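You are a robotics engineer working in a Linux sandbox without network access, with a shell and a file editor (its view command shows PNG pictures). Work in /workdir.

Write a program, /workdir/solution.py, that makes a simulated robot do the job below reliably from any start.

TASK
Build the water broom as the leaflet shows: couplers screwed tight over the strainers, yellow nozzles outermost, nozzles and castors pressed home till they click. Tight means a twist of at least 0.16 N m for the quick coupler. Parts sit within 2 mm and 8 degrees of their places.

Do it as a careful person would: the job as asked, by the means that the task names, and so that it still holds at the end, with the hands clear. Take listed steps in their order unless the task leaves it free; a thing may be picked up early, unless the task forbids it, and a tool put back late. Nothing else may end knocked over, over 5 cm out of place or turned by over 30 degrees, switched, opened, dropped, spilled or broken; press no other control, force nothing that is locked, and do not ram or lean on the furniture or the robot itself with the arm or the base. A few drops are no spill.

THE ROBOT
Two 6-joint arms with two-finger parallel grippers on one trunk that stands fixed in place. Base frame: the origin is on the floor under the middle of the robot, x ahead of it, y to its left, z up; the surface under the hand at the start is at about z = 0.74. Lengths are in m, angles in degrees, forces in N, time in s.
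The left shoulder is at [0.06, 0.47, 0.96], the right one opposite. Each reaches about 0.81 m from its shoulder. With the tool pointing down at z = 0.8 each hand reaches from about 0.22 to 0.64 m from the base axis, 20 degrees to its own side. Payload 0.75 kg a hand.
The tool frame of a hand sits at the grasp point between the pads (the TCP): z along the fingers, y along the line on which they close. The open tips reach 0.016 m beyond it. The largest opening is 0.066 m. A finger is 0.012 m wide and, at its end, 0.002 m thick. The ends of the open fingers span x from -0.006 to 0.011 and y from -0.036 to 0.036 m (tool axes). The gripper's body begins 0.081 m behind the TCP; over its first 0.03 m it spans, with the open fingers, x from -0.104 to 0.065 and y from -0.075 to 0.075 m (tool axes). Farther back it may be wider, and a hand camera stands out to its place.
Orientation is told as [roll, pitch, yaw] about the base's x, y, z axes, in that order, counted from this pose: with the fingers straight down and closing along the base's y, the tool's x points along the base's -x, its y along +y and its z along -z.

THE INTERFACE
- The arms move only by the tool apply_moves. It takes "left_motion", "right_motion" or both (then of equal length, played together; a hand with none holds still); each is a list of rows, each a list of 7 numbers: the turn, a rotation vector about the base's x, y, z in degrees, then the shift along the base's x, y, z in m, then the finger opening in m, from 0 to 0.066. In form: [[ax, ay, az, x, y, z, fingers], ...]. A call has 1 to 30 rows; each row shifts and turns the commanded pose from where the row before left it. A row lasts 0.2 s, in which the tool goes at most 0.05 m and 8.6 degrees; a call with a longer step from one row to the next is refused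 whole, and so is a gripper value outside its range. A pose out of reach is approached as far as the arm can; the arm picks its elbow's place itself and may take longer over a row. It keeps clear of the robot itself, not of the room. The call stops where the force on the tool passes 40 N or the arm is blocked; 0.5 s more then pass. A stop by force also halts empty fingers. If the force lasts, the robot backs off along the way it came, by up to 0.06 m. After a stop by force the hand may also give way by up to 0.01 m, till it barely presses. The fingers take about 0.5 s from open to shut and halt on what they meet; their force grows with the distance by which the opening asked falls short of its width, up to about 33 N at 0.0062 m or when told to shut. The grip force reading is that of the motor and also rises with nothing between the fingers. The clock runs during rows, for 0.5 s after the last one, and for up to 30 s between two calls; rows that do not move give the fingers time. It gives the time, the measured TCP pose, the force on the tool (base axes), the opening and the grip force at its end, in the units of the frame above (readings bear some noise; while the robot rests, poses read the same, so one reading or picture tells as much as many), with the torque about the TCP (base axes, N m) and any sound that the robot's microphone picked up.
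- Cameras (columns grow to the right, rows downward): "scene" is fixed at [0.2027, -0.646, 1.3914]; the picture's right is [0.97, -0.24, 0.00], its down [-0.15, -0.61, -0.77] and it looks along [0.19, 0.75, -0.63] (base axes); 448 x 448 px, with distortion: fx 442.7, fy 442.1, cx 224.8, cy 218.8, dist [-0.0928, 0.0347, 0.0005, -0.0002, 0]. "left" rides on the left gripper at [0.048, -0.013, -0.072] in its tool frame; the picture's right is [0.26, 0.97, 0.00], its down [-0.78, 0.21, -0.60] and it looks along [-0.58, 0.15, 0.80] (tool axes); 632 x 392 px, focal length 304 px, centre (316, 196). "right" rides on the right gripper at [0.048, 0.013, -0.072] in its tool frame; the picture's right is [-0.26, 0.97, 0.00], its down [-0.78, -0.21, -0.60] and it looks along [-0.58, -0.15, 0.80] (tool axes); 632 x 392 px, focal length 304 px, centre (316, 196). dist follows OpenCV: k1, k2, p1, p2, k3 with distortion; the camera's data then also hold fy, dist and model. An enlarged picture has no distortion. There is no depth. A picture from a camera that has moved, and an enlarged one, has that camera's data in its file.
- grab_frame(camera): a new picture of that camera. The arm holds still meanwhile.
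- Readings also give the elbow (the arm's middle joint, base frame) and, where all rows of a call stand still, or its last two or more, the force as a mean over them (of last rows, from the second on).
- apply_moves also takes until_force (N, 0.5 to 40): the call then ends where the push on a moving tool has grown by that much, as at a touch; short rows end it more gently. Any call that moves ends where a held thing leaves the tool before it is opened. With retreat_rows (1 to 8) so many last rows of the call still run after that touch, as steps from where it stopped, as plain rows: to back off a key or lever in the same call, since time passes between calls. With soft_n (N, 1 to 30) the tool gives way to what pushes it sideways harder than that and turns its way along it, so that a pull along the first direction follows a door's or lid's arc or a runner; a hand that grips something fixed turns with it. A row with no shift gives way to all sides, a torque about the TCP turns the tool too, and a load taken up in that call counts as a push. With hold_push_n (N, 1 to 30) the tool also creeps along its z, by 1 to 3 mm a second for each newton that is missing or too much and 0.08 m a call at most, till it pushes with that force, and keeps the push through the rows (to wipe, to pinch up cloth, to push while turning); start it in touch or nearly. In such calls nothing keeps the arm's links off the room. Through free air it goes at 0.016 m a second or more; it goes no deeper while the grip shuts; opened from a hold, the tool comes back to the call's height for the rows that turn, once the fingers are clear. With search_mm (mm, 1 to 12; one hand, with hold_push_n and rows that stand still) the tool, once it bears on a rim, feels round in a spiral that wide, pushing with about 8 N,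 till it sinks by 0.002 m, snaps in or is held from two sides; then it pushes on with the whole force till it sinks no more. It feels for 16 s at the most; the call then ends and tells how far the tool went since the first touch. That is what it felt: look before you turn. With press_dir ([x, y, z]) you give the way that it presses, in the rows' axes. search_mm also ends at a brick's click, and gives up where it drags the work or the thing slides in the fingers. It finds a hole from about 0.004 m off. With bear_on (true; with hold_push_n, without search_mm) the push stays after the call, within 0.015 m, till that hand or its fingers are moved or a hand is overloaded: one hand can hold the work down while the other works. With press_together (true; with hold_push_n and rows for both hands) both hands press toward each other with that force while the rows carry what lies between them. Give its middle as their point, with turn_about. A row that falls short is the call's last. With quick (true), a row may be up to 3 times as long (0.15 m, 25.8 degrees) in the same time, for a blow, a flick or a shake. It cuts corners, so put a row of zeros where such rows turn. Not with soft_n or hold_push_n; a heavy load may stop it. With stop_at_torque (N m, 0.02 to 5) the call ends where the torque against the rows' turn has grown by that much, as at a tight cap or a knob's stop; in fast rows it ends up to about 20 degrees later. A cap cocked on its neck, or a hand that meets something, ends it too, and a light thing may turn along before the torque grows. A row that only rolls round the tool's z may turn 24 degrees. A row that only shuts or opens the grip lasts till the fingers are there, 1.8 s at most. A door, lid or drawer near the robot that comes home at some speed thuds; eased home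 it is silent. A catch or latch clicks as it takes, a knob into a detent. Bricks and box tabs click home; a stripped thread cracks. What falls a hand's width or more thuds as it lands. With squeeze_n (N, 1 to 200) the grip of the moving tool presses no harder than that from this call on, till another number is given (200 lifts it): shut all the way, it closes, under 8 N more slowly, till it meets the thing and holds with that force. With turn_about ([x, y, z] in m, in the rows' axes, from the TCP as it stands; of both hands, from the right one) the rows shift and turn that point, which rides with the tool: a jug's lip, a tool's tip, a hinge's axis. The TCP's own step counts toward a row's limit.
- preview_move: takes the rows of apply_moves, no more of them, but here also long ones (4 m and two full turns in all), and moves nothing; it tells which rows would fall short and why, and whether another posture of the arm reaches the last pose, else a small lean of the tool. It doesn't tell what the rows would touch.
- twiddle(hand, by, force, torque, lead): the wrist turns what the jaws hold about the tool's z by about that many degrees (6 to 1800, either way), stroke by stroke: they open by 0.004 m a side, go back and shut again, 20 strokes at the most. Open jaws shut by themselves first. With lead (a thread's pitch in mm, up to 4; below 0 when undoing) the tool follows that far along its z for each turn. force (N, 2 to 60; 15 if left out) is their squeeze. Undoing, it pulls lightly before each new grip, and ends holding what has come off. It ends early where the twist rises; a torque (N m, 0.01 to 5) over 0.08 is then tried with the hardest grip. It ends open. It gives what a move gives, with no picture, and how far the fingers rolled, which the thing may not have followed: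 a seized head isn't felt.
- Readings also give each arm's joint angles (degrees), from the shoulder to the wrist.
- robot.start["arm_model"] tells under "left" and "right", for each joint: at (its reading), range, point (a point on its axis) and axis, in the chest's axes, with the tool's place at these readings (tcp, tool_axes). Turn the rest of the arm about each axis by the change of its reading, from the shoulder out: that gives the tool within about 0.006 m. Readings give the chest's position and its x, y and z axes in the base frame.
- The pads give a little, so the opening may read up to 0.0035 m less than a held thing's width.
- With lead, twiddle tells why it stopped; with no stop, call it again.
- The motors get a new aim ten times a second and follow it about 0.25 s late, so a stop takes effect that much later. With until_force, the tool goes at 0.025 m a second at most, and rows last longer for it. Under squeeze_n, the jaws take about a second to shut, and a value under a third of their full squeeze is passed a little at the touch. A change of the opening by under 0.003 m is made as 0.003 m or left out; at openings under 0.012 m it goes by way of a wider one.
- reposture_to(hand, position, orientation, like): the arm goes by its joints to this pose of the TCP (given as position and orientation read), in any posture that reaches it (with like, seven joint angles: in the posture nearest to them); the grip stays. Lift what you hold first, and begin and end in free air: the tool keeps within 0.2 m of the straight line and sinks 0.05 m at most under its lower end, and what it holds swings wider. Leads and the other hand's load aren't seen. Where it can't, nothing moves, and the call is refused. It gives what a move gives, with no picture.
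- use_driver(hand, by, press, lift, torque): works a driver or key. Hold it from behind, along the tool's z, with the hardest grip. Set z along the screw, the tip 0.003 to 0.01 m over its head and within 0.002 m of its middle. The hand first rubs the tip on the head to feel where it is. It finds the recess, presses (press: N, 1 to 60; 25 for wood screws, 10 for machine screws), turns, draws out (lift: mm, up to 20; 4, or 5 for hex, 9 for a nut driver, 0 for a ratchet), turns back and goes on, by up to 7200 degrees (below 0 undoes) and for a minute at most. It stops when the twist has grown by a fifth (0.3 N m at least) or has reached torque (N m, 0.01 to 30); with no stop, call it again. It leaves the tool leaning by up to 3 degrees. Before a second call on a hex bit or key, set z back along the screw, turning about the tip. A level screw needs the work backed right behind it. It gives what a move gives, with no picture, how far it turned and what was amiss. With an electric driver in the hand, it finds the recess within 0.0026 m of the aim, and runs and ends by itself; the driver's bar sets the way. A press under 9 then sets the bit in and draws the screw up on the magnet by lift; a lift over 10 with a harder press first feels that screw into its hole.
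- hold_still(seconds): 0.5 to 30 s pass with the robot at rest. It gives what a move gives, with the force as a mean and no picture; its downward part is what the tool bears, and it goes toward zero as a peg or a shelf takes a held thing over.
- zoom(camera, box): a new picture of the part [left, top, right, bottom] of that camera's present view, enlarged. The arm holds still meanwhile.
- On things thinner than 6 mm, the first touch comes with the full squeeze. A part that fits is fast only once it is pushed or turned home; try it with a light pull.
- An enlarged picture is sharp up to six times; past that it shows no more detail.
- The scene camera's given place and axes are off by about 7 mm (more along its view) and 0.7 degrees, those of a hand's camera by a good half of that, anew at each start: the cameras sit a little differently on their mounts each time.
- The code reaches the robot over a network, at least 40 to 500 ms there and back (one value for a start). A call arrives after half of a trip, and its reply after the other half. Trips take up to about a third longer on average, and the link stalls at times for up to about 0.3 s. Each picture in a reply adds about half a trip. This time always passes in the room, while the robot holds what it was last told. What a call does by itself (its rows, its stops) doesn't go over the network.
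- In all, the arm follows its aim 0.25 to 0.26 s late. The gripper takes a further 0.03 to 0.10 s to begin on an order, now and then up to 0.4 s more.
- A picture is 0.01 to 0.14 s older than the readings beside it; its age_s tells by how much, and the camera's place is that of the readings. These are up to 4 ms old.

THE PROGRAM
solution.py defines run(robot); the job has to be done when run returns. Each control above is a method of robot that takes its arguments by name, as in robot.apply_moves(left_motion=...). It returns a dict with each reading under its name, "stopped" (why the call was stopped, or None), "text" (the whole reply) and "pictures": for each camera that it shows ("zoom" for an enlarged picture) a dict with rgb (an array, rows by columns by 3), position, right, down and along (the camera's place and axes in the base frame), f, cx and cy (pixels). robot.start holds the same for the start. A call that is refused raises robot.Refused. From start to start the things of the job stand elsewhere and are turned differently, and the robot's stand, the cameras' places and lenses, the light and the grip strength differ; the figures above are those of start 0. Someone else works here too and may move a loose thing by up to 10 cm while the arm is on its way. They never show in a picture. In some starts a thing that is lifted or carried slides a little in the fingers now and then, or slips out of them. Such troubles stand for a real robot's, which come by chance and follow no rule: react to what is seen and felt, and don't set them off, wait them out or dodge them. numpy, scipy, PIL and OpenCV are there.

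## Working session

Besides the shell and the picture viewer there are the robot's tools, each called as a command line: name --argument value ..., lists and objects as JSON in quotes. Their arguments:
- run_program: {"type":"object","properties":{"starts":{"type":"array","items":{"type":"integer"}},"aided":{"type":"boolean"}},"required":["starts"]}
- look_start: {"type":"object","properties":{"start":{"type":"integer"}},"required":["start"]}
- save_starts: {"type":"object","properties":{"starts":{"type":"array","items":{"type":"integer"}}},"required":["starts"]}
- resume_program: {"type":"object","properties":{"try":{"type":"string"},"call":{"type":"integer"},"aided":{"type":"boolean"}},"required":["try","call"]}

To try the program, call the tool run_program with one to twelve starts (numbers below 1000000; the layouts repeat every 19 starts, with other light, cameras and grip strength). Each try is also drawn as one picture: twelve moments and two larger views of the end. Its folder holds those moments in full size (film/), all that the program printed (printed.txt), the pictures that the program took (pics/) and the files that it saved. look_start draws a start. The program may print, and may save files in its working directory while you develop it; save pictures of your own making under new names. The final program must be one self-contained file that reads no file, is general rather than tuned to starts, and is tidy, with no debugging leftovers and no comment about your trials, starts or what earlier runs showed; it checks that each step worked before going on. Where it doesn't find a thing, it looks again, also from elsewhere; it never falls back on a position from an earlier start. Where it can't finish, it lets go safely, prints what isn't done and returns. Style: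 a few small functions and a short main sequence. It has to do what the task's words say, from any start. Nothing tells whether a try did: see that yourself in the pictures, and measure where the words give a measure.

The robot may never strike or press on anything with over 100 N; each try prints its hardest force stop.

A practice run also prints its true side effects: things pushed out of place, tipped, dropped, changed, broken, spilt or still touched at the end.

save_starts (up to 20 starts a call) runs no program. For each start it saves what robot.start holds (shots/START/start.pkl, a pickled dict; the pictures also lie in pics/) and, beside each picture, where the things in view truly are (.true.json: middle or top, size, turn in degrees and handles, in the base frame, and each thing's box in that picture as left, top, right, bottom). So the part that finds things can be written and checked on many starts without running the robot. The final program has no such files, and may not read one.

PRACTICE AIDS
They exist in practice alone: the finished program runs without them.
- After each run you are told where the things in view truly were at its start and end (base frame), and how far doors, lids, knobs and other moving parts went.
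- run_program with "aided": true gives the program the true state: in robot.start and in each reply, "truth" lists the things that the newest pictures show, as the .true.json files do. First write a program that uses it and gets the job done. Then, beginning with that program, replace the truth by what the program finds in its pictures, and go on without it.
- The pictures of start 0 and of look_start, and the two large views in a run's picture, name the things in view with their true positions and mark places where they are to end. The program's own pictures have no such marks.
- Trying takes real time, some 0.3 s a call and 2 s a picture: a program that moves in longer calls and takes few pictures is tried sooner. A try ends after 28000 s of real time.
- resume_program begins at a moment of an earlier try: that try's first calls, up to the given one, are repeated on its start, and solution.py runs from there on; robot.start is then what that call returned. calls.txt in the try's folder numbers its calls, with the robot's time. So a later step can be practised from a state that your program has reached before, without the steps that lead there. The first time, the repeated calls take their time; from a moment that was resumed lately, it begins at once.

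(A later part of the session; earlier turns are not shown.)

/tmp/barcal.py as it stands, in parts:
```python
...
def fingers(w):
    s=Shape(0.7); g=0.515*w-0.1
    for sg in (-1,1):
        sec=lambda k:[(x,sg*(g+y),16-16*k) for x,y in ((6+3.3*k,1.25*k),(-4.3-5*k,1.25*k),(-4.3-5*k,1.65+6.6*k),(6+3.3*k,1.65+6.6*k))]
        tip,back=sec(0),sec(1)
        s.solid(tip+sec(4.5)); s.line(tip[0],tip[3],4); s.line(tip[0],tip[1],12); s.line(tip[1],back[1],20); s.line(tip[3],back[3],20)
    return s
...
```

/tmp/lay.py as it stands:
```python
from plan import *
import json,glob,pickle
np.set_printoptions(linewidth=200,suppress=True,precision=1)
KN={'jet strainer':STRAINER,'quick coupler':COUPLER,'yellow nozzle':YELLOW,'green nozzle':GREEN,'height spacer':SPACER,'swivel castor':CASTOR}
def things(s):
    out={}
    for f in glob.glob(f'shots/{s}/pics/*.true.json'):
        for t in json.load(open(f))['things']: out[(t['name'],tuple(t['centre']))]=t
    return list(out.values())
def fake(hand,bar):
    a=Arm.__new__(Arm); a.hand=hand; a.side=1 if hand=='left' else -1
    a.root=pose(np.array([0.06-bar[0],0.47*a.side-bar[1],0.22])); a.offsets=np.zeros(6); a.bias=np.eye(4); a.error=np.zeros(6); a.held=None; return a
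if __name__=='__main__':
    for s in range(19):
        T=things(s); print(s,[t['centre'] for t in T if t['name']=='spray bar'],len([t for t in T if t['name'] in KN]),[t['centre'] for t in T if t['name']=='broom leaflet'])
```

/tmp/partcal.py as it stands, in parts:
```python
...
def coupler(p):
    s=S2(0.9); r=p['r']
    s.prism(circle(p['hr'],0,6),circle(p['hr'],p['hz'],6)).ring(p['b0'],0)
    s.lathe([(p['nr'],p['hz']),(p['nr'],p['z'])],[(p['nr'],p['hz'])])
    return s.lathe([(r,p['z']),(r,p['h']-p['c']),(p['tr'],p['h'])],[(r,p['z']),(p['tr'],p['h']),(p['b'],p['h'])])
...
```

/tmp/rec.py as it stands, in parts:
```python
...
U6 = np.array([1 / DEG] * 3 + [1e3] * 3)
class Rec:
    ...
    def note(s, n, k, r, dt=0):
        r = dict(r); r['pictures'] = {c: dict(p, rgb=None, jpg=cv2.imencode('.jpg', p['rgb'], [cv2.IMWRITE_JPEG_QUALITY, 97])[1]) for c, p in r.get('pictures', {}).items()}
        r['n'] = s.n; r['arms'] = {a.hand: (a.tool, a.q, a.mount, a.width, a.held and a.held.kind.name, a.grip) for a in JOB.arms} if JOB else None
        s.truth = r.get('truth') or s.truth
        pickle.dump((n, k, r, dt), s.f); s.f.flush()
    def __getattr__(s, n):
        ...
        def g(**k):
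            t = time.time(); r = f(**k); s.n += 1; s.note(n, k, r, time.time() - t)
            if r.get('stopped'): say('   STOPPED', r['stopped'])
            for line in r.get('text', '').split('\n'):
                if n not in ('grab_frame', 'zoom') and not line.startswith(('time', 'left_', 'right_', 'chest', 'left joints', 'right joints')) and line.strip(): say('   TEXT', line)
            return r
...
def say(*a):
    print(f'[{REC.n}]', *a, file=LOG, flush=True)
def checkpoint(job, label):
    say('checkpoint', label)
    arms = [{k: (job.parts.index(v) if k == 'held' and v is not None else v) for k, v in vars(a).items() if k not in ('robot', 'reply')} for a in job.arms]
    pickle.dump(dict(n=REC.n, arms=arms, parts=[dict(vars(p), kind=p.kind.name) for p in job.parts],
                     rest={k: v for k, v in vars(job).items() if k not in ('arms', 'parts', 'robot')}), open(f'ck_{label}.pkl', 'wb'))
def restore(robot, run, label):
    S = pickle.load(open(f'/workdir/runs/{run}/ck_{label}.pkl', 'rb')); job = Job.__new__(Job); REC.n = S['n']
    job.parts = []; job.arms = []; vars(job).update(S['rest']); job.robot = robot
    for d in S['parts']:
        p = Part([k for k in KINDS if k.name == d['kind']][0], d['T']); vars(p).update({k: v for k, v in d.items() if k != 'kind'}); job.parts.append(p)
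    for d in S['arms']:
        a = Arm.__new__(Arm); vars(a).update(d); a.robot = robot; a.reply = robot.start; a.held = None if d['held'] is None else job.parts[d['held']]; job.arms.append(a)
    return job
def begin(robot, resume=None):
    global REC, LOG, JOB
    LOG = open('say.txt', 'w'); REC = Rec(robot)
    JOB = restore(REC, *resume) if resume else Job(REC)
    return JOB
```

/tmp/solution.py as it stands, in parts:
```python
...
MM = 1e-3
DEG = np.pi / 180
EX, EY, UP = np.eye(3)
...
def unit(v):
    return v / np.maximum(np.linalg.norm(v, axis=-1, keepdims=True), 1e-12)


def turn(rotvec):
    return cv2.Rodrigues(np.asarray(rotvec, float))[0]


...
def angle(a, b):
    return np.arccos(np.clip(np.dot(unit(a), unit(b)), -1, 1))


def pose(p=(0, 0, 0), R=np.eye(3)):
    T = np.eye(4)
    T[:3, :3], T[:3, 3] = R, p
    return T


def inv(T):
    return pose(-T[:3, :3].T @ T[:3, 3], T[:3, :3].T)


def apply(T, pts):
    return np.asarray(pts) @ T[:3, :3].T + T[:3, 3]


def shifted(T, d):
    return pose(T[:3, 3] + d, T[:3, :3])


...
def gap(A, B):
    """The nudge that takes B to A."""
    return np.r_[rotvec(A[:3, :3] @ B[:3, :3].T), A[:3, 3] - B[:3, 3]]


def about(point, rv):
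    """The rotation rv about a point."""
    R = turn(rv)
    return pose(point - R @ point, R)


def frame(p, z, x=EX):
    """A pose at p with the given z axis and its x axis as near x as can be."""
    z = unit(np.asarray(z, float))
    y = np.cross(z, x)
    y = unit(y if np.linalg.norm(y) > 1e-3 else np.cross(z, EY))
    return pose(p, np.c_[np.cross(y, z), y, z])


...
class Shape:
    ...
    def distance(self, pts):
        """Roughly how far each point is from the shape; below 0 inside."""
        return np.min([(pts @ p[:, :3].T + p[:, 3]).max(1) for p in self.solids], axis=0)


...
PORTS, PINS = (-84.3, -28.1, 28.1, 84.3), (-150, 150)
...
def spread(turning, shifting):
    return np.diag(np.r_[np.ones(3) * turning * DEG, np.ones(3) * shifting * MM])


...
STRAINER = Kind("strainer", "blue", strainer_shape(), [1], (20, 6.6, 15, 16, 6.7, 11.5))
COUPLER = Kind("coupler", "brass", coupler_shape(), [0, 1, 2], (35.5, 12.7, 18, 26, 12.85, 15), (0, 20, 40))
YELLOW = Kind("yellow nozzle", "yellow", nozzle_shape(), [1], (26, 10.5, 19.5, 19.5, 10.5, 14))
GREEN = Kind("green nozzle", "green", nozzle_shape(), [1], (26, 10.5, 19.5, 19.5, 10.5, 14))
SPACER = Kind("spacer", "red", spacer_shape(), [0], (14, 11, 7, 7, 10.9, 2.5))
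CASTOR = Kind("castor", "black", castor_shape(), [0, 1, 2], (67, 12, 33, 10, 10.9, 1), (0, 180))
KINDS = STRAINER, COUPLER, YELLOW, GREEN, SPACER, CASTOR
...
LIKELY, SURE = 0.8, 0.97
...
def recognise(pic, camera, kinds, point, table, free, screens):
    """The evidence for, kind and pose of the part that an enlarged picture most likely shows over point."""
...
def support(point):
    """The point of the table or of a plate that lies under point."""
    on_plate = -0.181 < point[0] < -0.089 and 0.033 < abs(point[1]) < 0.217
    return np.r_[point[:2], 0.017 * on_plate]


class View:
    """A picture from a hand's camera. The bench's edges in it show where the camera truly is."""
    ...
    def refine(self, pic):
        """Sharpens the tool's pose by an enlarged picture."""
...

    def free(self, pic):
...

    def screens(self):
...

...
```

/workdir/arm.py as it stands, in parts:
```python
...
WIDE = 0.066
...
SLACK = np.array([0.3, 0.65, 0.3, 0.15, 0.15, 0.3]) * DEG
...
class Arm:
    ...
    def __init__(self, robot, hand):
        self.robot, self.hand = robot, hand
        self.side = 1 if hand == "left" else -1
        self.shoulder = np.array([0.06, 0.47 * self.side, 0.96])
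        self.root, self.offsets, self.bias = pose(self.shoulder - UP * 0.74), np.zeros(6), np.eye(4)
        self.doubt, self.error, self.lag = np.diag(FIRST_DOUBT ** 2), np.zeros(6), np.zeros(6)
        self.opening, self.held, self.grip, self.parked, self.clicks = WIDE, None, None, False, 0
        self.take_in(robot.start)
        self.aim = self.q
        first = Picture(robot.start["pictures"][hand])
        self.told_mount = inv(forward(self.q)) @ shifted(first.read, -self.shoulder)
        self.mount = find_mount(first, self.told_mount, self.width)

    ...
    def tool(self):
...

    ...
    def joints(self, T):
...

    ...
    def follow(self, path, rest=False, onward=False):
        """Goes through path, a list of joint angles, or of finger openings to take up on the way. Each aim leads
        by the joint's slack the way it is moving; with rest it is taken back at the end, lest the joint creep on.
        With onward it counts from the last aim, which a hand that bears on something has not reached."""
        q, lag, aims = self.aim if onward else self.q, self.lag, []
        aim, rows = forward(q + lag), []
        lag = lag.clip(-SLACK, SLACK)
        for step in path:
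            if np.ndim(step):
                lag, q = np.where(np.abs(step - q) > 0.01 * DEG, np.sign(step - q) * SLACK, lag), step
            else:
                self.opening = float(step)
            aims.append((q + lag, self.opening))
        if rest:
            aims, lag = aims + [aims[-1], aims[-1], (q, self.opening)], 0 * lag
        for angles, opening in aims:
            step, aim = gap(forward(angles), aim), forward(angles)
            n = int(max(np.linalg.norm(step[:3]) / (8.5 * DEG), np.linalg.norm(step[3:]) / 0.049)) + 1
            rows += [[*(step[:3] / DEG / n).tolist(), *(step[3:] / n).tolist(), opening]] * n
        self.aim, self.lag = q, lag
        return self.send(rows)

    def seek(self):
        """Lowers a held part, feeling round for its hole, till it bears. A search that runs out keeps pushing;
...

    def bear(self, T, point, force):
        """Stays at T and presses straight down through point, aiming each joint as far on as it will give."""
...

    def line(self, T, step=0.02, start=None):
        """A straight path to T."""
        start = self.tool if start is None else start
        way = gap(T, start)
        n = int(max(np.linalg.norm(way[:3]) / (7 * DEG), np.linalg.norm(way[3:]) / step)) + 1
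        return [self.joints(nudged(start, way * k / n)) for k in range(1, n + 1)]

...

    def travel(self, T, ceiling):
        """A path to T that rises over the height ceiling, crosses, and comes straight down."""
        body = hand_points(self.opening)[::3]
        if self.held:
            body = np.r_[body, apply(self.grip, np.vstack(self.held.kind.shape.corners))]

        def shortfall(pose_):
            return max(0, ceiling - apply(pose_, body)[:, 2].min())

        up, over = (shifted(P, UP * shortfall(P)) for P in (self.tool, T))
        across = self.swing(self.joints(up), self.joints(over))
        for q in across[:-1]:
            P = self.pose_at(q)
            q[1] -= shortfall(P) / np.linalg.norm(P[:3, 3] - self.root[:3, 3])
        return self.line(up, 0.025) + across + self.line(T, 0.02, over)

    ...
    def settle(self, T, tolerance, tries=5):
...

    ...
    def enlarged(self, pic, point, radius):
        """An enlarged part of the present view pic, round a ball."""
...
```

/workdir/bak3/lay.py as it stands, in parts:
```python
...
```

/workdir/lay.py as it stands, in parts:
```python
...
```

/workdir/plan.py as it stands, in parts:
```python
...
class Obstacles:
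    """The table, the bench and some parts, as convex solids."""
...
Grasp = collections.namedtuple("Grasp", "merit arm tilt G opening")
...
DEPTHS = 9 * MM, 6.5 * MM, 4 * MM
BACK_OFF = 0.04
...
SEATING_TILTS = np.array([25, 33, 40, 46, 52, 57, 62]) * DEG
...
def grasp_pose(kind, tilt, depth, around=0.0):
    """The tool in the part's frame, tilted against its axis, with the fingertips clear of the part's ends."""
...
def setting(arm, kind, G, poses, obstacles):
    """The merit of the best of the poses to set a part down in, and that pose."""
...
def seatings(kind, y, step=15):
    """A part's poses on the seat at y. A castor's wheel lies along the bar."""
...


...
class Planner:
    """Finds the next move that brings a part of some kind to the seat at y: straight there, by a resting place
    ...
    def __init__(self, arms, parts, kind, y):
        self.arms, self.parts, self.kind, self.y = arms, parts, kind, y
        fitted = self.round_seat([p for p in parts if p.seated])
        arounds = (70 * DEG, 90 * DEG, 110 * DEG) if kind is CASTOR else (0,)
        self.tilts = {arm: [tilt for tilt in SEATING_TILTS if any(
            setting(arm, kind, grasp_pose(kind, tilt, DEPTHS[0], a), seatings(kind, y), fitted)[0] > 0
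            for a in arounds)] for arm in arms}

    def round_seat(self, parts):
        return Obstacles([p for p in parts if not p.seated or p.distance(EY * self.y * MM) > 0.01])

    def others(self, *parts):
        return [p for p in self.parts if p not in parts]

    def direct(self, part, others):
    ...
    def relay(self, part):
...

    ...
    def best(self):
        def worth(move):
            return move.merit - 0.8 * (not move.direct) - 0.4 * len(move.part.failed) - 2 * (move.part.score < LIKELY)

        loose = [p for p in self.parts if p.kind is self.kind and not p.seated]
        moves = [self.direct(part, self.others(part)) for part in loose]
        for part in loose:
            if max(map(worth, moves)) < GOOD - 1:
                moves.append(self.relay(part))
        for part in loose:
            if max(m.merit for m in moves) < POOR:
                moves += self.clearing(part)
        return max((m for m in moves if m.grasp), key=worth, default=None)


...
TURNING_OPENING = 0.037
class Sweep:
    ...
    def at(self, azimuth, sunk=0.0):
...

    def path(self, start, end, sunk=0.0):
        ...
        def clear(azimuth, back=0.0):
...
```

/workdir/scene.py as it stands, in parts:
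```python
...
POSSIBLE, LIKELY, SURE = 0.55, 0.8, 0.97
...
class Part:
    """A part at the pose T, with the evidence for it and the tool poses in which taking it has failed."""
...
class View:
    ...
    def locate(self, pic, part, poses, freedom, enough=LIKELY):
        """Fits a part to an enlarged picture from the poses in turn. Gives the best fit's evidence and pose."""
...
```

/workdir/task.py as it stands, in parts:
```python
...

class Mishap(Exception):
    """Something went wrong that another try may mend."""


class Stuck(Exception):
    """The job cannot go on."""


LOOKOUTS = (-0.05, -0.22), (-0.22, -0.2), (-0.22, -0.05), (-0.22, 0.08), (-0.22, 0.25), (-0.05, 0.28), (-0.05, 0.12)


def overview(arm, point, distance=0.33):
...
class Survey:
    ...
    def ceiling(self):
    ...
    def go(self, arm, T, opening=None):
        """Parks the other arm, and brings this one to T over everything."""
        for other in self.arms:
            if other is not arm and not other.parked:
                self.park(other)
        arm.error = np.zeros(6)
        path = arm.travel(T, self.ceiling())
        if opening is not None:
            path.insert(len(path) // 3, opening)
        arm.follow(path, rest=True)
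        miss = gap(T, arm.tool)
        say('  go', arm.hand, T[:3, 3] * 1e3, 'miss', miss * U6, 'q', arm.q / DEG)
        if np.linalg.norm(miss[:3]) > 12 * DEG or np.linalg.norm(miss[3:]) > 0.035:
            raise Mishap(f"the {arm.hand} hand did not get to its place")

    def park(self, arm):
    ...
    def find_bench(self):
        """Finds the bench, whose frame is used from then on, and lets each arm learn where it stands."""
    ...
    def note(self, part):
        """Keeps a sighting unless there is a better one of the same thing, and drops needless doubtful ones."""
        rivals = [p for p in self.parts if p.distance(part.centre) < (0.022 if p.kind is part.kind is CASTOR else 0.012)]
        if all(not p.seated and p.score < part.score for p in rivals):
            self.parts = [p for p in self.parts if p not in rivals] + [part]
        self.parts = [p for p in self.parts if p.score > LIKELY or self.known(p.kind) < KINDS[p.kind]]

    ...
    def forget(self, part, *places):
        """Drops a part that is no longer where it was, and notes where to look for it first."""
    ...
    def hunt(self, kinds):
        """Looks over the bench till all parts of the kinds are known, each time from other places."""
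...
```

```bash
cd /workdir && python3 - <<'E'
s=open('arm.py').read()
s=s.replace('''    def travel(self, T, ceiling):
        """A path to T that rises over the height ceiling, crosses, and comes straight down."""''','''    def travel(self, T, ceiling, opening=None):
        """A path to T that rises over the height ceiling, takes up the opening, crosses, and comes straight down."""''')
s=s.replace('''        return self.line(up, 0.025) + across + self.line(T, 0.02, over)''','''        return self.line(up, 0.025) + [opening] * (opening is not None) + across + self.line(T, 0.02, over)''')
s=s.replace('''        lag = lag.clip(-SLACK, SLACK)
        for step in path:''','''        lag = lag.clip(-SLACK, SLACK)
        for step in path if np.ndim(path[0]) else [q] + path:''')
s=s.replace('''    def line(self, T, step=0.02, start=None):''','''    def twist(self, point):
        """The torque on the tool about the upright through point."""
        force, torque = (np.array(self.reply[f"{self.hand}_{name}"]) for name in ("force", "torque"))
        return (torque + np.cross(self.tool[:3, 3] - point, force))[2]

    def line(self, T, step=0.02, start=None):''')
s=s.replace('''self.opening, self.held, self.grip, self.parked, self.clicks = WIDE, None, None, False, 0
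''','''self.opening, self.held, self.grip, self.parked, self.clicks = WIDE, None, None, False, 0
        self.table = None
''')
open('arm.py','w').write(s)
s=open('task.py').read()
s=s.replace('''        path = arm.travel(T, self.ceiling())
        if opening is not None:
            path.insert(len(path) // 3, opening)
        arm.follow(path, rest=True)
''','''        arm.follow(arm.travel(T, self.ceiling(), opening), rest=True)
''')
s=s.replace('''class Mishap(Exception):
    """Something went wrong that another try may mend."""


class Stuck(Exception):
    """The job cannot go on."""
''','''class Stuck(Exception):
    """The job cannot go on."""


class Mishap(Stuck):
    """Something went wrong that another try may mend."""
''')
open('task.py','w').write(s)
E
cat > work.py <<'E'
from task import *


# ---------------------------------------------------------------- handling the parts

FAIR = 0.72
PITCH, TURNS, TIGHT = 1.41 * MM, 3.15, 0.28
PUSHES = 8, 15, 21, 27, 33


def tolerance(turning, shifting, rising=None):
    return np.r_[np.array([1, 1, 3]) * turning * DEG, np.array([shifting, shifting, rising or shifting]) * MM]


def offset(T, seat):
    """How far beside and above seat a part at T is, and how much it leans against it."""
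    return np.linalg.norm((T - seat)[:2, 3]), T[2, 3] - seat[2, 3], angle(T[:3, 2], seat[:3, 2])


def back_off(arm, opening):
    arm.follow([opening] + arm.line(arm.tool @ pose(-UP * BACK_OFF), 0.01), rest=True, onward=True)


def push_home(arm, T, point):
    """Presses harder and harder at T till there is a click, and tells whether there was."""
    before = arm.clicks
    for force in PUSHES:
        arm.bear(T, point, force)
        say('  push', force, np.array(arm.reply[arm.hand + '_force']), gap(arm.tool, T) * U6, arm.reply.get('heard'))
        if arm.clicks > before:
            break
    arm.bear(T, point, 0)
    return arm.clicks > before


class Job(Survey):
    def look_at(self, arm, part):
        """The evidence for a part near its last known place, and its pose."""
        kind, view = part.kind, View(arm, self.parts)
        pic = arm.enlarged(view.pic, part.centre, 0.6 * kind.height + 0.012)
        rolls = kind.rolls if kind is COUPLER else [0]
        score, T = view.locate(pic, part, [part.T @ pose(R=turn(UP * a)) for a in rolls], spread(4, 4), np.inf)
        say('  look', kind.name, round(float(score), 2), gap(T, part.T) * U6, 'at', T[:3, 3] * 1e3, T[:3, 2] * 10, 'bench', view.sure, round(float(view.share), 2), view.count, view.moved[0], view.moved[1] * U6)
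        if score < LIKELY and not part.seated:
            anew, _, pose_ = recognise(pic, arm.camera, [kind], support(part.centre), arm.table, view.free(pic), view.screens())
            say('  anew', round(float(anew), 2), pose_ is not None and gap(pose_, part.T) * U6)
            if anew > score + 0.05:
                return anew, pose_
        return score, T

    def inspect(self, arm, point=None):
        """Sees where the camera is and how the held part lies in the fingers. Gives the evidence for that."""
        part, kind = arm.held, arm.held.kind
        if arm.width < kind.girth:
            arm.held = None
            self.forget(part, arm.tool[:3, 3], (part.centre + arm.tool[:3, 3]) / 2)
            raise Mishap(f"the {kind.name} slipped out of the fingers")
        view = View(arm, self.parts)
        middle, radius = apply(arm.tool @ arm.grip, UP * kind.height / 2), 0.5 * kind.height + 0.008
        if point is not None:
            middle, radius = (middle + point) / 2, radius + np.linalg.norm(middle - point) / 2
        pic = arm.enlarged(view.pic, middle, radius)
        slides = [shifted(about(UP * 0.008, EY * a * DEG), np.array([x, 0, z]) * MM)
                  for a, x, z in itertools.product((0, -20, 20), (0, -6, 6), (0, -6, 6))]
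        freedom = np.kron(np.eye(2), inv(arm.mount)[:3, :3]) * np.r_[np.array([1.5, 6, 1.5]) * DEG, 3 * MM, 0.7 * MM, 3 * MM]
        score, T = view.locate(pic, part, [arm.tool @ slide @ arm.grip for slide in slides], freedom, FAIR)
        say('  inhand', round(float(score), 2), gap(inv(arm.tool) @ T, arm.grip) * U6, 'w', round(arm.width * 1e3, 1), 'bench', view.sure, round(float(view.share), 2), view.count, view.moved[0], view.moved[1] * U6)
        if score > POSSIBLE:
            arm.grip = inv(arm.tool) @ T
        if point is not None:
            view.refine(pic)
        return score

    def pick(self, move, least):
        """Takes a part, once it is seen from close by with the evidence least."""
        part, grasp = move.part, move.grasp
        arm, kind, planned = grasp.arm, part.kind, part.T
        part.failed.append(planned @ grasp.G)
        self.go(arm, planned @ grasp.G @ pose(-UP * BACK_OFF), grasp.opening)
        score, part.T = self.look_at(arm, part)
        if score < least:
            part.T = planned
            self.forget(part)
            raise Mishap(f"the {kind.name} is no longer where it was")
        goal = (part.T if kind is CASTOR else frame(part.T[:3, 3], part.T[:3, 2], planned[:3, 0])) @ grasp.G
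        part.score, change = max(score, part.score), gap(goal, planned @ grasp.G)
        if np.linalg.norm(change[:3]) > 15 * DEG or np.linalg.norm(change[3:]) > 0.008:
            part.failed.pop()
            raise Mishap(f"the {kind.name} lies otherwise than it was seen")
        arm.follow(arm.line(goal, 0.008), rest=True)
        arm.settle(goal, tolerance(3, 1.2), 3)
        say('  settled', gap(goal, arm.tool) * U6, np.array(arm.reply[arm.hand + '_force']))
        if np.linalg.norm(gap(goal, arm.tool)[3:]) < 4 * MM:
            arm.follow([0.0])
        say('  width', round(arm.width * 1e3, 1), 'want', round(2e3 * kind.girth, 1))
        if not -3.8 * MM < arm.width - 2 * kind.girth < 1.2 * MM:
            back_off(arm, grasp.opening)
            raise Mishap(f"the fingers did not get hold of the {kind.name}")
        arm.held, arm.grip = part, inv(arm.tool) @ part.T
        arm.grip[1, 3] -= apply(arm.grip, UP * kind.grip)[1]
        arm.follow(arm.line(shifted(arm.tool, UP * 0.03), 0.01))
        if self.inspect(arm) < POSSIBLE:
            raise Mishap(f"the {kind.name} lies badly in the fingers")
        part.failed.clear()

    def let_go(self, arm):
        part = arm.held
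        part.T, arm.held = arm.tool @ arm.grip, None
        back_off(arm, 2 * part.kind.girth + 9 * MM)

    def put_down(self, arm, planner):
        """Leaves the held part at a free place from which it can be taken well."""
        part = arm.held
        worth, _, T = planner.rest(part, [Grasp(9, arm, 0, inv(arm.grip), 0)])
        if T is None:
            raise Stuck(f"there is no place to put the {part.kind.name} down")
        say('put down', part.kind.name, T[:3, 3] * 1e3, T[:3, 2], round(worth, 2))
        self.go(arm, shifted(T, UP * 0.02) @ inv(arm.grip))
        self.inspect(arm)
        arm.settle(shifted(T, UP * 0.006) @ inv(arm.grip), tolerance(2, 2), 2)
        arm.follow(arm.line(shifted(T, -UP * 0.002) @ inv(arm.grip), 0.003), rest=True)
        say('  down', gap(arm.tool @ arm.grip, T) * U6, np.array(arm.reply[arm.hand + '_force']))
        self.let_go(arm)

    def insert(self, arm, planner):
        """Sets the held part into or over what takes it. Gives the pose that it has when it is home."""
        kind, obstacles = arm.held.kind, planner.round_seat(planner.others(arm.held))
        worth, seat = setting(arm, kind, inv(arm.grip), seatings(kind, planner.y, 5), obstacles)
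        if worth < -3.5:
            raise Mishap(f"the {kind.name} cannot be fitted as it lies in the fingers")
        mouth = shifted(seat, UP * (kind.mouth - kind.home))
        self.go(arm, shifted(mouth, UP * 0.012) @ inv(arm.grip))
        for _ in range(8):
            if self.inspect(arm, mouth[:3, 3] - UP * 0.004) < POSSIBLE:
                break
            aside, above, lean = offset(arm.tool @ arm.grip, mouth)
            say('  foot', ((arm.tool @ arm.grip) - mouth)[:3, 3] * 1e3, 'lean', round(lean / DEG, 1), np.array(arm.reply[arm.hand + '_force']))
            if aside < 4 * MM and above < 0.7 * (kind.rest - kind.mouth):
                return seat
            if aside > 3 * MM or above > -2 * MM:
                if above < 1.5 * MM:
                    arm.follow(arm.line(shifted(arm.tool, UP * (5 * MM - above)), 0.005))
                above = 3 * MM
            goal = shifted(mouth, UP * above) @ inv(arm.grip)
            arm.settle(goal, tolerance(1.5, 1, 1.5), 4)
            say('  aligned', gap(goal, arm.tool) * U6)
            if aside < 9 * MM and lean < 8 * DEG:
                arm.seek()
        raise Mishap(f"the {kind.name} did not go onto its seat")

    def check_seat(self, arm, part, seat, level):
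        """Looks whether a part that was let go sits on its seat, at most 2 mm over the height level."""
        score, T = self.look_at(arm, part)
        aside, above, lean = offset(T, seat)
        if score < POSSIBLE:
            self.forget(part)
            raise Mishap(f"the {part.kind.name} is not on its seat")
        if aside > 3 * MM or T[2, 3] > level + 2 * MM or lean > 8 * DEG:
            part.T = T
            raise Mishap(f"the {part.kind.name} does not sit right")
        part.T, part.seated = frame(seat[:3, 3] + UP * max(above, 0), UP, T[:3, 0]), True

    def click(self, arm, seat, before):
        """Presses the held part home, in the grip and, if that will not do, with the shut fingers on its top."""
        part, T = arm.held, arm.tool @ arm.grip
        T = frame(np.r_[T[:2, 3], seat[2, 3]], UP, T[:3, 0])
        clicked = arm.clicks > before or push_home(arm, T @ inv(arm.grip), T[:3, 3])
        self.let_go(arm)
        if not clicked:
            self.check_seat(arm, part, seat, part.kind.rest)
        part.T, part.seated = seat, True
        axes = arm.tool[:3, :3]
        for _ in range(3):
            if clicked:
                score, T = self.look_at(arm, part)
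                if score < FAIR or offset(T, seat)[1] < 2.5 * MM:
                    return
            top = apply(seat, (3 * MM * (part.kind is CASTOR), 0, part.kind.height))
            T = pose(top - 2 * MM * unit(axes[:, 2] * [1, 1, 0]), axes) @ pose(-np.array([6, 0, 16]) * MM)
            self.go(arm, shifted(T, UP * 0.02), 0.0)
            View(arm, self.parts)
            arm.settle(shifted(T, UP * (part.kind.rest - part.kind.home + 3 * MM)), tolerance(2, 1, 1.5))
            clicked = push_home(arm, T, top) or clicked
            arm.follow(arm.line(shifted(T, UP * 0.015), 0.01) + [0.04] + [arm.joints(T @ pose(-UP * BACK_OFF))], True, True)
        if not clicked:
            raise Stuck(f"the {part.kind.name} did not click home")

    def sweeps(self, part, height, depth):
        obstacles = Obstacles([p for p in self.parts if p.distance(part.centre) > 0.01])
        return list(sweeps(self.arms, np.r_[part.T[:2, 3], height], depth, obstacles))

    def see_coupler(self, arm, part):
        score, T = self.look_at(arm, part)
        if score < POSSIBLE or offset(T, part.T)[0] > 6 * MM:
            raise Mishap("the coupler is not seen on its port")
        part.T = frame(T[:3, 3], UP, T[:3, 0])

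    def enter(self, sweep, part, azimuth):
        """Brings the open fingers round a coupler."""
        arm = sweep.arm
        self.go(arm, sweep.at(sweep.door) @ pose(-UP * BACK_OFF), TURNING_OPENING)
        self.see_coupler(arm, part)
        sweep.point = np.r_[part.T[:2, 3], sweep.point[2]]
        arm.follow(arm.line(sweep.at(sweep.door), 0.008) + sweep.path(sweep.door, azimuth), rest=True)

    def leave(self, sweep, azimuth):
        arm, door = sweep.arm, sweep.at(sweep.door)
        arm.follow([TURNING_OPENING] + sweep.path(azimuth, sweep.door) + arm.line(door @ pose(-UP * BACK_OFF), 0.01, door),
                   rest=True, onward=True)

    def spin(self, part, turns):
        """Turns a coupler clockwise by its sleeve, stroke by stroke; at the thread's end the fingers slip."""
        sweep = max(self.sweeps(part, min(part.T[2, 3], COUPLER.rest) + 0.0245, DEPTHS[0]), default=None,
                    key=lambda s: min(s.hi - s.lo, 130) - abs(s.tilt - 42) + 15 * (not s.arm.parked))
        if sweep is None or sweep.hi - sweep.lo < 20:
            raise Stuck("there is no room to turn the coupler")
        arm, span = sweep.arm, min(sweep.hi - sweep.lo, 120)
        start = (sweep.hi + sweep.lo + span) / 2
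        say('spin', arm.hand, 'tilt', sweep.tilt, sweep.lo, sweep.hi, 'door', sweep.door, 'turns', round(turns, 2))
        self.enter(sweep, part, start)
        for stroke in range(int(np.ceil(turns * 360 / (span - 2)))):
            if stroke:
                arm.follow([TURNING_OPENING] + sweep.path(start - span, start), rest=True, onward=True)
            arm.settle(sweep.at(start), tolerance(2, 1.5), 2)
            arm.follow([0.0] + sweep.path(start, start - span, 1.5 * MM), onward=True)
            say('  stroke', stroke, 'w', round(arm.width * 1e3, 1), 'twist', round(arm.twist(sweep.point), 2), np.array(arm.reply[arm.hand + '_force']), np.array(arm.reply[arm.hand + '_torque']) * 100, gap(arm.tool, sweep.at(start - span)) * U6)
        self.leave(sweep, start - span)
        self.see_coupler(arm, part)

    def tighten(self, part):
        """Takes a coupler by two flats of its hexagon and turns it on. Tells whether it took the full twist."""
        corners = np.arctan2(part.T[1, 0], part.T[0, 0]) / DEG + np.arange(-300, 301, 60)
        options = [(late / 16 + abs(sweep.tilt - 48) / 15 + abs(a - sweep.door) / 100 + 0.7 * sweep.arm.parked, sweep, a - late)
                   for sweep in self.sweeps(part, 0.0435, DEPTHS[1]) for a in corners for late in (0, 8, 16)
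                   if sweep.lo + 12 <= a - late <= sweep.hi]
        if not options:
            raise Stuck("there is no room to tighten the coupler")
        _, sweep, start = min(options, key=lambda o: o[0])
        arm = sweep.arm
        say('tighten', arm.hand, 'tilt', sweep.tilt, sweep.lo, sweep.hi, 'door', sweep.door, 'start', round(start), 'corner', corners[5])
        self.enter(sweep, part, start)
        arm.follow(sweep.path(start, start - 7), onward=True)
        friction = arm.twist(sweep.point)
        arm.follow(sweep.path(start - 7, start), rest=True)
        arm.settle(sweep.at(start), tolerance(1.5, 1.2), 3)
        arm.follow([0.0], onward=True)
        say('  hex', 'friction', round(friction, 2), 'w', round(arm.width * 1e3, 1), 'twist', round(arm.twist(sweep.point), 2))
        for azimuth in start - 2.5 * np.arange(1, 8):
            arm.follow(sweep.path(azimuth + 2.5, azimuth), onward=True)
            twist = arm.twist(sweep.point) - friction
            say('  hex', round(azimuth), 'w', round(arm.width * 1e3, 1), 'twist', round(twist, 2), np.array(arm.reply[arm.hand + '_force']), gap(arm.tool, sweep.at(azimuth)) * U6)
            if twist > TIGHT:
                break
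        self.leave(sweep, azimuth)
        return twist > TIGHT

    def screw(self, part):
        turns = TURNS
        for _ in range(6):
            try:
                self.spin(part, turns)
                left = (part.T[2, 3] - COUPLER.home) / PITCH
                if left < 0.8 and self.tighten(part):
                    part.T[2, 3] = COUPLER.home
                    return
                turns = np.clip(left + 0.3, 0.6, TURNS)
            except Mishap as mishap:
                print(f"{mishap}; trying again")
        raise Stuck("the coupler could not be screwed tight")

    def attempt(self, kind, y, least):
        """Makes one move toward fitting a part of the kind at y, and tells whether the part is fitted now."""
        planner = Planner(self.arms, self.parts, kind, y)
        for arm in self.arms:
            if arm.held:
                self.put_down(arm, planner)
        if self.hints or not any(p.kind is kind and not p.seated and p.score > LIKELY for p in self.parts):
            self.hunt([kind])
            planner = Planner(self.arms, self.parts, kind, y)
        move = planner.best()
        if move is None or move.merit < -4.5:
            raise Mishap(f"no {kind.name} was found that can be taken")
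        part, arm = move.part, move.grasp.arm
        say('move', part.kind.name, part.centre * 1e3, part.T[:3, 2], arm.hand, 'tilt', round(move.grasp.tilt / DEG), 'direct', move.direct, 'merit', round(move.merit, 2))
        self.pick(move, least)
        if not move.direct:
            return False
        clicks = arm.clicks
        seat = self.insert(arm, planner)
        if kind in (YELLOW, GREEN, CASTOR):
            self.click(arm, seat, clicks)
            return True
        self.let_go(arm)
        self.check_seat(arm, part, seat, kind.rest)
        if kind is COUPLER:
            self.screw(part)
        return True

    def mount(self, kind, y):
        for tries in range(14):
            try:
                if self.attempt(kind, y, max(FAIR - 0.025 * tries, POSSIBLE)):
                    return
            except Mishap as mishap:
                say('MISHAP', mishap)
                print(f"{mishap}; trying again")
        raise Stuck(f"a {kind.name} could not be fitted")

    def stand_clear(self):
        """Puts down what is held and takes both hands away."""
        for arm in self.arms:
            if arm.held:
                try:
                    self.put_down(arm, Planner(self.arms, self.parts, None, 0))
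                except Stuck as why:
                    print(why)
        for arm in self.arms:
            if not arm.parked:
                self.park(arm)
E
cat > main.py <<'E'
def steps(job):
    """The leaflet's steps in order, each a kind of part and its place along the bar. The ports nearest to the
    robot's middle come first, so that a hand can come in from the free side."""
    middle = np.mean([arm.root[1, 3] for arm in job.arms])
    ports = sorted(PORTS, key=lambda y: abs(y * MM - middle))
    return ([(STRAINER, y) for y in ports] + [(COUPLER, y) for y in ports]
            + [(YELLOW if y in (PORTS[0], PORTS[-1]) else GREEN, y) for y in ports]
            + [(SPACER, y) for y in PINS] + [(CASTOR, y) for y in PINS])


def run(robot):
    job = begin(robot, RESUME)
    to_do = steps(job)
    try:
        if not RESUME:
            job.find_bench()
            job.hunt(KINDS)
            job.to_do = steps(job)
        to_do = job.to_do
        while to_do:
            checkpoint(job, 16 - len(to_do))
            job.mount(*to_do[0])
            to_do.pop(0)
    except (Stuck, robot.Refused) as why:
        say('STUCK', why)
        print(f"Stopped: {why}. Not done:", ", ".join(f"{kind.name} at {y:.0f} mm" for kind, y in to_do))
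    job.stand_clear()
    say('END', len(to_do), REC.time, 'cpu', time.process_time())


RESUME = None
E
python3 - <<'E'
s=open('/workdir/plan.py').read()
s=s.replace('''        self.arms, self.parts, self.kind, self.y = arms, parts, kind, y
        fitted = self.round_seat([p for p in parts if p.seated])
        arounds = (70 * DEG, 90 * DEG, 110 * DEG) if kind is CASTOR else (0,)
        self.tilts = {arm: [tilt for tilt in SEATING_TILTS if any(
            setting(arm, kind, grasp_pose(kind, tilt, DEPTHS[0], a), seatings(kind, y), fitted)[0] > 0
            for a in arounds)] for arm in arms}
''','''        self.arms, self.parts, self.kind, self.y = arms, parts, kind, y

    @functools.cached_property
    def tilts(self):
        """For each arm, the tilts with which it can reach the seat."""
        kind, fitted = self.kind, self.round_seat([p for p in self.parts if p.seated])
        arounds = (70 * DEG, 90 * DEG, 110 * DEG) if kind is CASTOR else (0,)
        return {arm: [tilt for tilt in SEATING_TILTS if any(
            setting(arm, kind, grasp_pose(kind, tilt, DEPTHS[0], a), seatings(kind, self.y), fitted)[0] > 0
            for a in arounds)] for arm in self.arms}
''')
s=s.replace('''        loose = [p for p in self.parts if p.kind is self.kind and not p.seated]
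        moves = [self.direct(part, self.others(part)) for part in loose]
''','''        loose = [p for p in self.parts if not p.seated]
        loose = [p for p in loose if p.distance(EY * self.y * MM) < 0.016] or [p for p in loose if p.kind is self.kind]
        moves = [self.direct(part, self.others(part)) if part.kind is self.kind else self.relay(part) for part in loose]
''')
open('/workdir/plan.py','w').write(s)
s=open('/workdir/task.py').read()
s=s.replace('''            self.parts = [p for p in self.parts if p not in rivals] + [part]
        self.parts = [p for p''','''            self.parts[:] = [p for p in self.parts if p not in rivals] + [part]
        self.parts[:] = [p for p''')
open('/workdir/task.py','w').write(s)
s=open('/workdir/work.py').read()
s=s.replace('''            self.hunt([kind])
            planner = Planner(self.arms, self.parts, kind, y)
''','''            self.hunt([kind])
''')
open('/workdir/work.py','w').write(s)
s=open('/workdir/rec.py').read()
s=s.replace("s.truth = r.get('truth') or s.truth","s.truth = r.get('truth') or s.truth; s.time = r.get('time') or getattr(s, 'time', 0)")
s=s.replace("print(f'[{REC.n}]', *a","print(f'[{REC.n} {REC.time:.0f}]', *a")
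s=s.replace("rest={k: v for k, v in vars(job).items() if k not in ('arms', 'parts', 'robot')})","rest={k: [(a.name, b) for a, b in v] if k == 'to_do' else v for k, v in vars(job).items() if k not in ('arms', 'parts', 'robot')})")
s=s.replace("job.robot = robot\n","job.robot = robot\n    job.to_do = [([k for k in KINDS if k.name == a][0], b) for a, b in job.to_do]\n")
s=s.replace("""            if r.get('stopped'): say('   STOPPED', r['stopped'])
""","")
s=s.replace("and line.strip(): say('   TEXT', line)","and line.strip(): say('   TEXT', line[:110])")
open('/workdir/rec.py','w').write(s)
E
./mk.sh main.py && python3 -V && python3 -m pyflakes solution.py 2>&1 | head
```

```text
Python 3.13.15
python3.13: No module named pyflakes
```

```bash
cd /workdir && export OMP_NUM_THREADS=1 OPENBLAS_NUM_THREADS=1 && cat > t11.py <<'E'
from lay import *
import time
for bx,by in ((0.552,-0.005),(0.552,0.045),(0.552,0.095),(0.552,0.145),(0.602,-0.005),(0.602,0.045),(0.602,0.095),(0.602,0.145)):
    arms=[fake(h,(bx,by)) for h in ('left','right')]
    order=sorted(PORTS,key=lambda y:abs(y*MM+by))
    for k,y in enumerate(order):
        t=time.time()
        obs=Obstacles([Part(COUPLER,pose(np.array([0,o,33])*MM)) for o in order[:k]]+[Part(STRAINER,pose(np.array([0,o,33.8])*MM)) for o in order[k+1:]])
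        S=list(sweeps(arms,np.array([0,y,61.7])*MM,DEPTHS[0],obs))
        s=max(S,key=lambda s: min(s.hi - s.lo, 130) - abs(s.tilt - 42))
        H=list(sweeps(arms,np.array([0,y,43.5])*MM,DEPTHS[1],obs))
        worst=[]
        for roll in range(0,60,3):
            o=[(late / 16 + abs(w.tilt - 48) / 15 + abs(a - w.door) / 100,w.tilt,late) for w in H for a in roll+np.arange(-300,301,60) for late in (0,8,16) if w.lo+12<=a-late<=w.hi]
            worst.append(min(o,default=(99,0,0)))
        print(bx,by,y,s.arm.hand,s.tilt,s.lo,s.hi,s.door,'hex worst',np.round(max(worst),1),round(time.time()-t,1))
    for y in PINS:
        p=Planner(arms,[Part(YELLOW,pose(np.array([0,o,55.5])*MM)) for o in PORTS],CASTOR,y)
        for q in p.parts: q.seated=True
        print('   castor',y,{a.hand:[round(t/DEG) for t in v] for a,v in p.tilts.items()})
E
python3 t11.py; python3 lay.py | cut -c1-60
```

```text
0.552 -0.005 28.1 left 42 -88 0 -20 hex worst [ 0.6 42.   0. ] 1.3
0.552 -0.005 -28.1 right 42 -4 88 16 hex worst [ 0.8 42.   0. ] 1.2
0.552 -0.005 84.3 left 42 -100 24 0 hex worst [ 1. 38.  0.] 1.1
0.552 -0.005 -84.3 right 38 -24 100 0 hex worst [ 1.1 38.   0. ] 1.1
   castor -150 {'left': [], 'right': [25, 33, 40, 46, 52, 57, 62]}
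   castor 150 {'left': [25, 33, 40, 46, 52, 57, 62], 'right': []}
0.552 0.045 -28.1 left 42 -84 0 -24 hex worst [ 0.5 42.   0. ] 1.4
0.552 0.045 -84.3 right 42 -8 92 12 hex worst [ 1.1 38.   0. ] 1.1
0.552 0.045 28.1 left 42 -96 20 0 hex worst [ 1. 38.  0.] 1.2
0.552 0.045 84.3 left 38 -108 40 0 hex worst [ 0.9 50.   8. ] 1.3
   castor -150 {'left': [], 'right': [25, 33, 40, 46, 52, 57, 62]}
   castor 150 {'left': [25, 33, 40, 46, 52, 57, 62], 'right': []}
0.552 0.095 -84.3 left 42 -84 -4 -28 hex worst [ 0.7 42.   0. ] 1.3
0.552 0.095 -28.1 left 42 -96 16 0 hex worst [ 1. 38.  0.] 1.3
0.552 0.095 28.1 left 38 -108 36 0 hex worst [ 0.9 50.   8. ] 1.4
0.552 0.095 84.3 left 34 -112 56 0 hex worst [ 0.9 50.   8. ] 1.3
   castor -150 {'left': [52, 57, 62], 'right': [25, 33, 40, 46, 52, 57, 62]}
   castor 150 {'left': [25, 33, 40, 46, 52, 57, 62], 'right': []}
0.552 0.145 -84.3 left 42 -96 16 0 hex worst [ 1. 38.  0.] 1.2
0.552 0.145 -28.1 left 38 -108 36 0 hex worst [ 0.9 50.   8. ] 1.4
0.552 0.145 28.1 left 34 -112 56 0 hex worst [ 0.9 50.   8. ] 1.4
0.552 0.145 84.3 left 34 -112 72 0 hex worst [ 0.9 50.   8. ] 1.4
   castor -150 {'left': [40, 46, 52, 57, 62], 'right': [33, 40, 46, 52, 57, 62]}
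   castor 150 {'left': [25, 33, 40, 46, 52, 57, 62], 'right': []}
0.602 -0.005 28.1 left 50 -68 -12 -28 hex worst [99  0  0] 0.5
0.602 -0.005 -28.1 right 46 8 68 32 hex worst [ 1.4 50.  16. ] 0.6
0.602 -0.005 84.3 left 42 -80 8 -16 hex worst [ 0.8 38.   0. ] 0.8
0.602 -0.005 -84.3 right 42 -12 80 12 hex worst [ 1.1 38.   0. ] 0.9
   castor -150 {'left': [], 'right': [25, 33, 40, 46, 52, 57, 62]}
   castor 150 {'left': [25, 33, 40, 46, 52, 57, 62], 'right': []}
0.602 0.045 -28.1 left 46 -64 -16 -36 hex worst [99  0  0] 0.5
0.602 0.045 -84.3 right 42 8 68 36 hex worst [99  0  0] 0.6
0.602 0.045 28.1 left 42 -76 4 -20 hex worst [ 0.6 42.   0. ] 0.9
0.602 0.045 84.3 left 42 -88 24 0 hex worst [ 1. 38.  0.] 1.0
   castor -150 {'left': [], 'right': [25, 33, 40, 46, 52, 57, 62]}
   castor 150 {'left': [25, 33, 40, 46, 52, 57, 62], 'right': []}
0.602 0.095 -84.3 left 46 -60 -20 -36 hex worst [99  0  0] 0.5
0.602 0.095 -28.1 left 42 -76 0 -24 hex worst [ 0.5 42.   0. ] 0.9
0.602 0.095 28.1 left 42 -88 20 0 hex worst [ 0.8 46.   8. ] 1.1
0.602 0.095 84.3 left 38 -96 40 0 hex worst [ 0.9 38.   0. ] 1.2
   castor -150 {'left': [], 'right': [33, 40, 46, 52, 57, 62]}
   castor 150 {'left': [25, 33, 40, 46, 52, 57, 62], 'right': []}
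0.602 0.145 -84.3 left 42 -72 0 -32 hex worst [ 0.5 46.   0. ] 0.9
0.602 0.145 -28.1 left 42 -84 20 0 hex worst [ 0.8 46.   8. ] 1.2
0.602 0.145 28.1 left 38 -92 36 0 hex worst [ 0.9 38.   0. ] 1.3
0.602 0.145 84.3 left 38 -100 52 0 hex worst [ 1.2 34.   0. ] 1.3
   castor -150 {'left': [46, 52, 57, 62], 'right': [46, 52, 57, 62]}
   castor 150 {'left': [25, 33, 40, 46, 52, 57, 62], 'right': []}
0 [] 16 []
1 [] 16 []
2 [] 16 []
3 [] 16 []
4 [] 16 []
5 [] 16 []
6 [] 16 []
7 [] 16 []
8 [] 16 []
9 [] 16 []
10 [] 16 []
11 [] 16 []
12 [] 16 []
13 [] 16 []
14 [] 16 []
15 [] 16 []
16 [] 16 []
17 [] 16 []
18 [] 16 []
```

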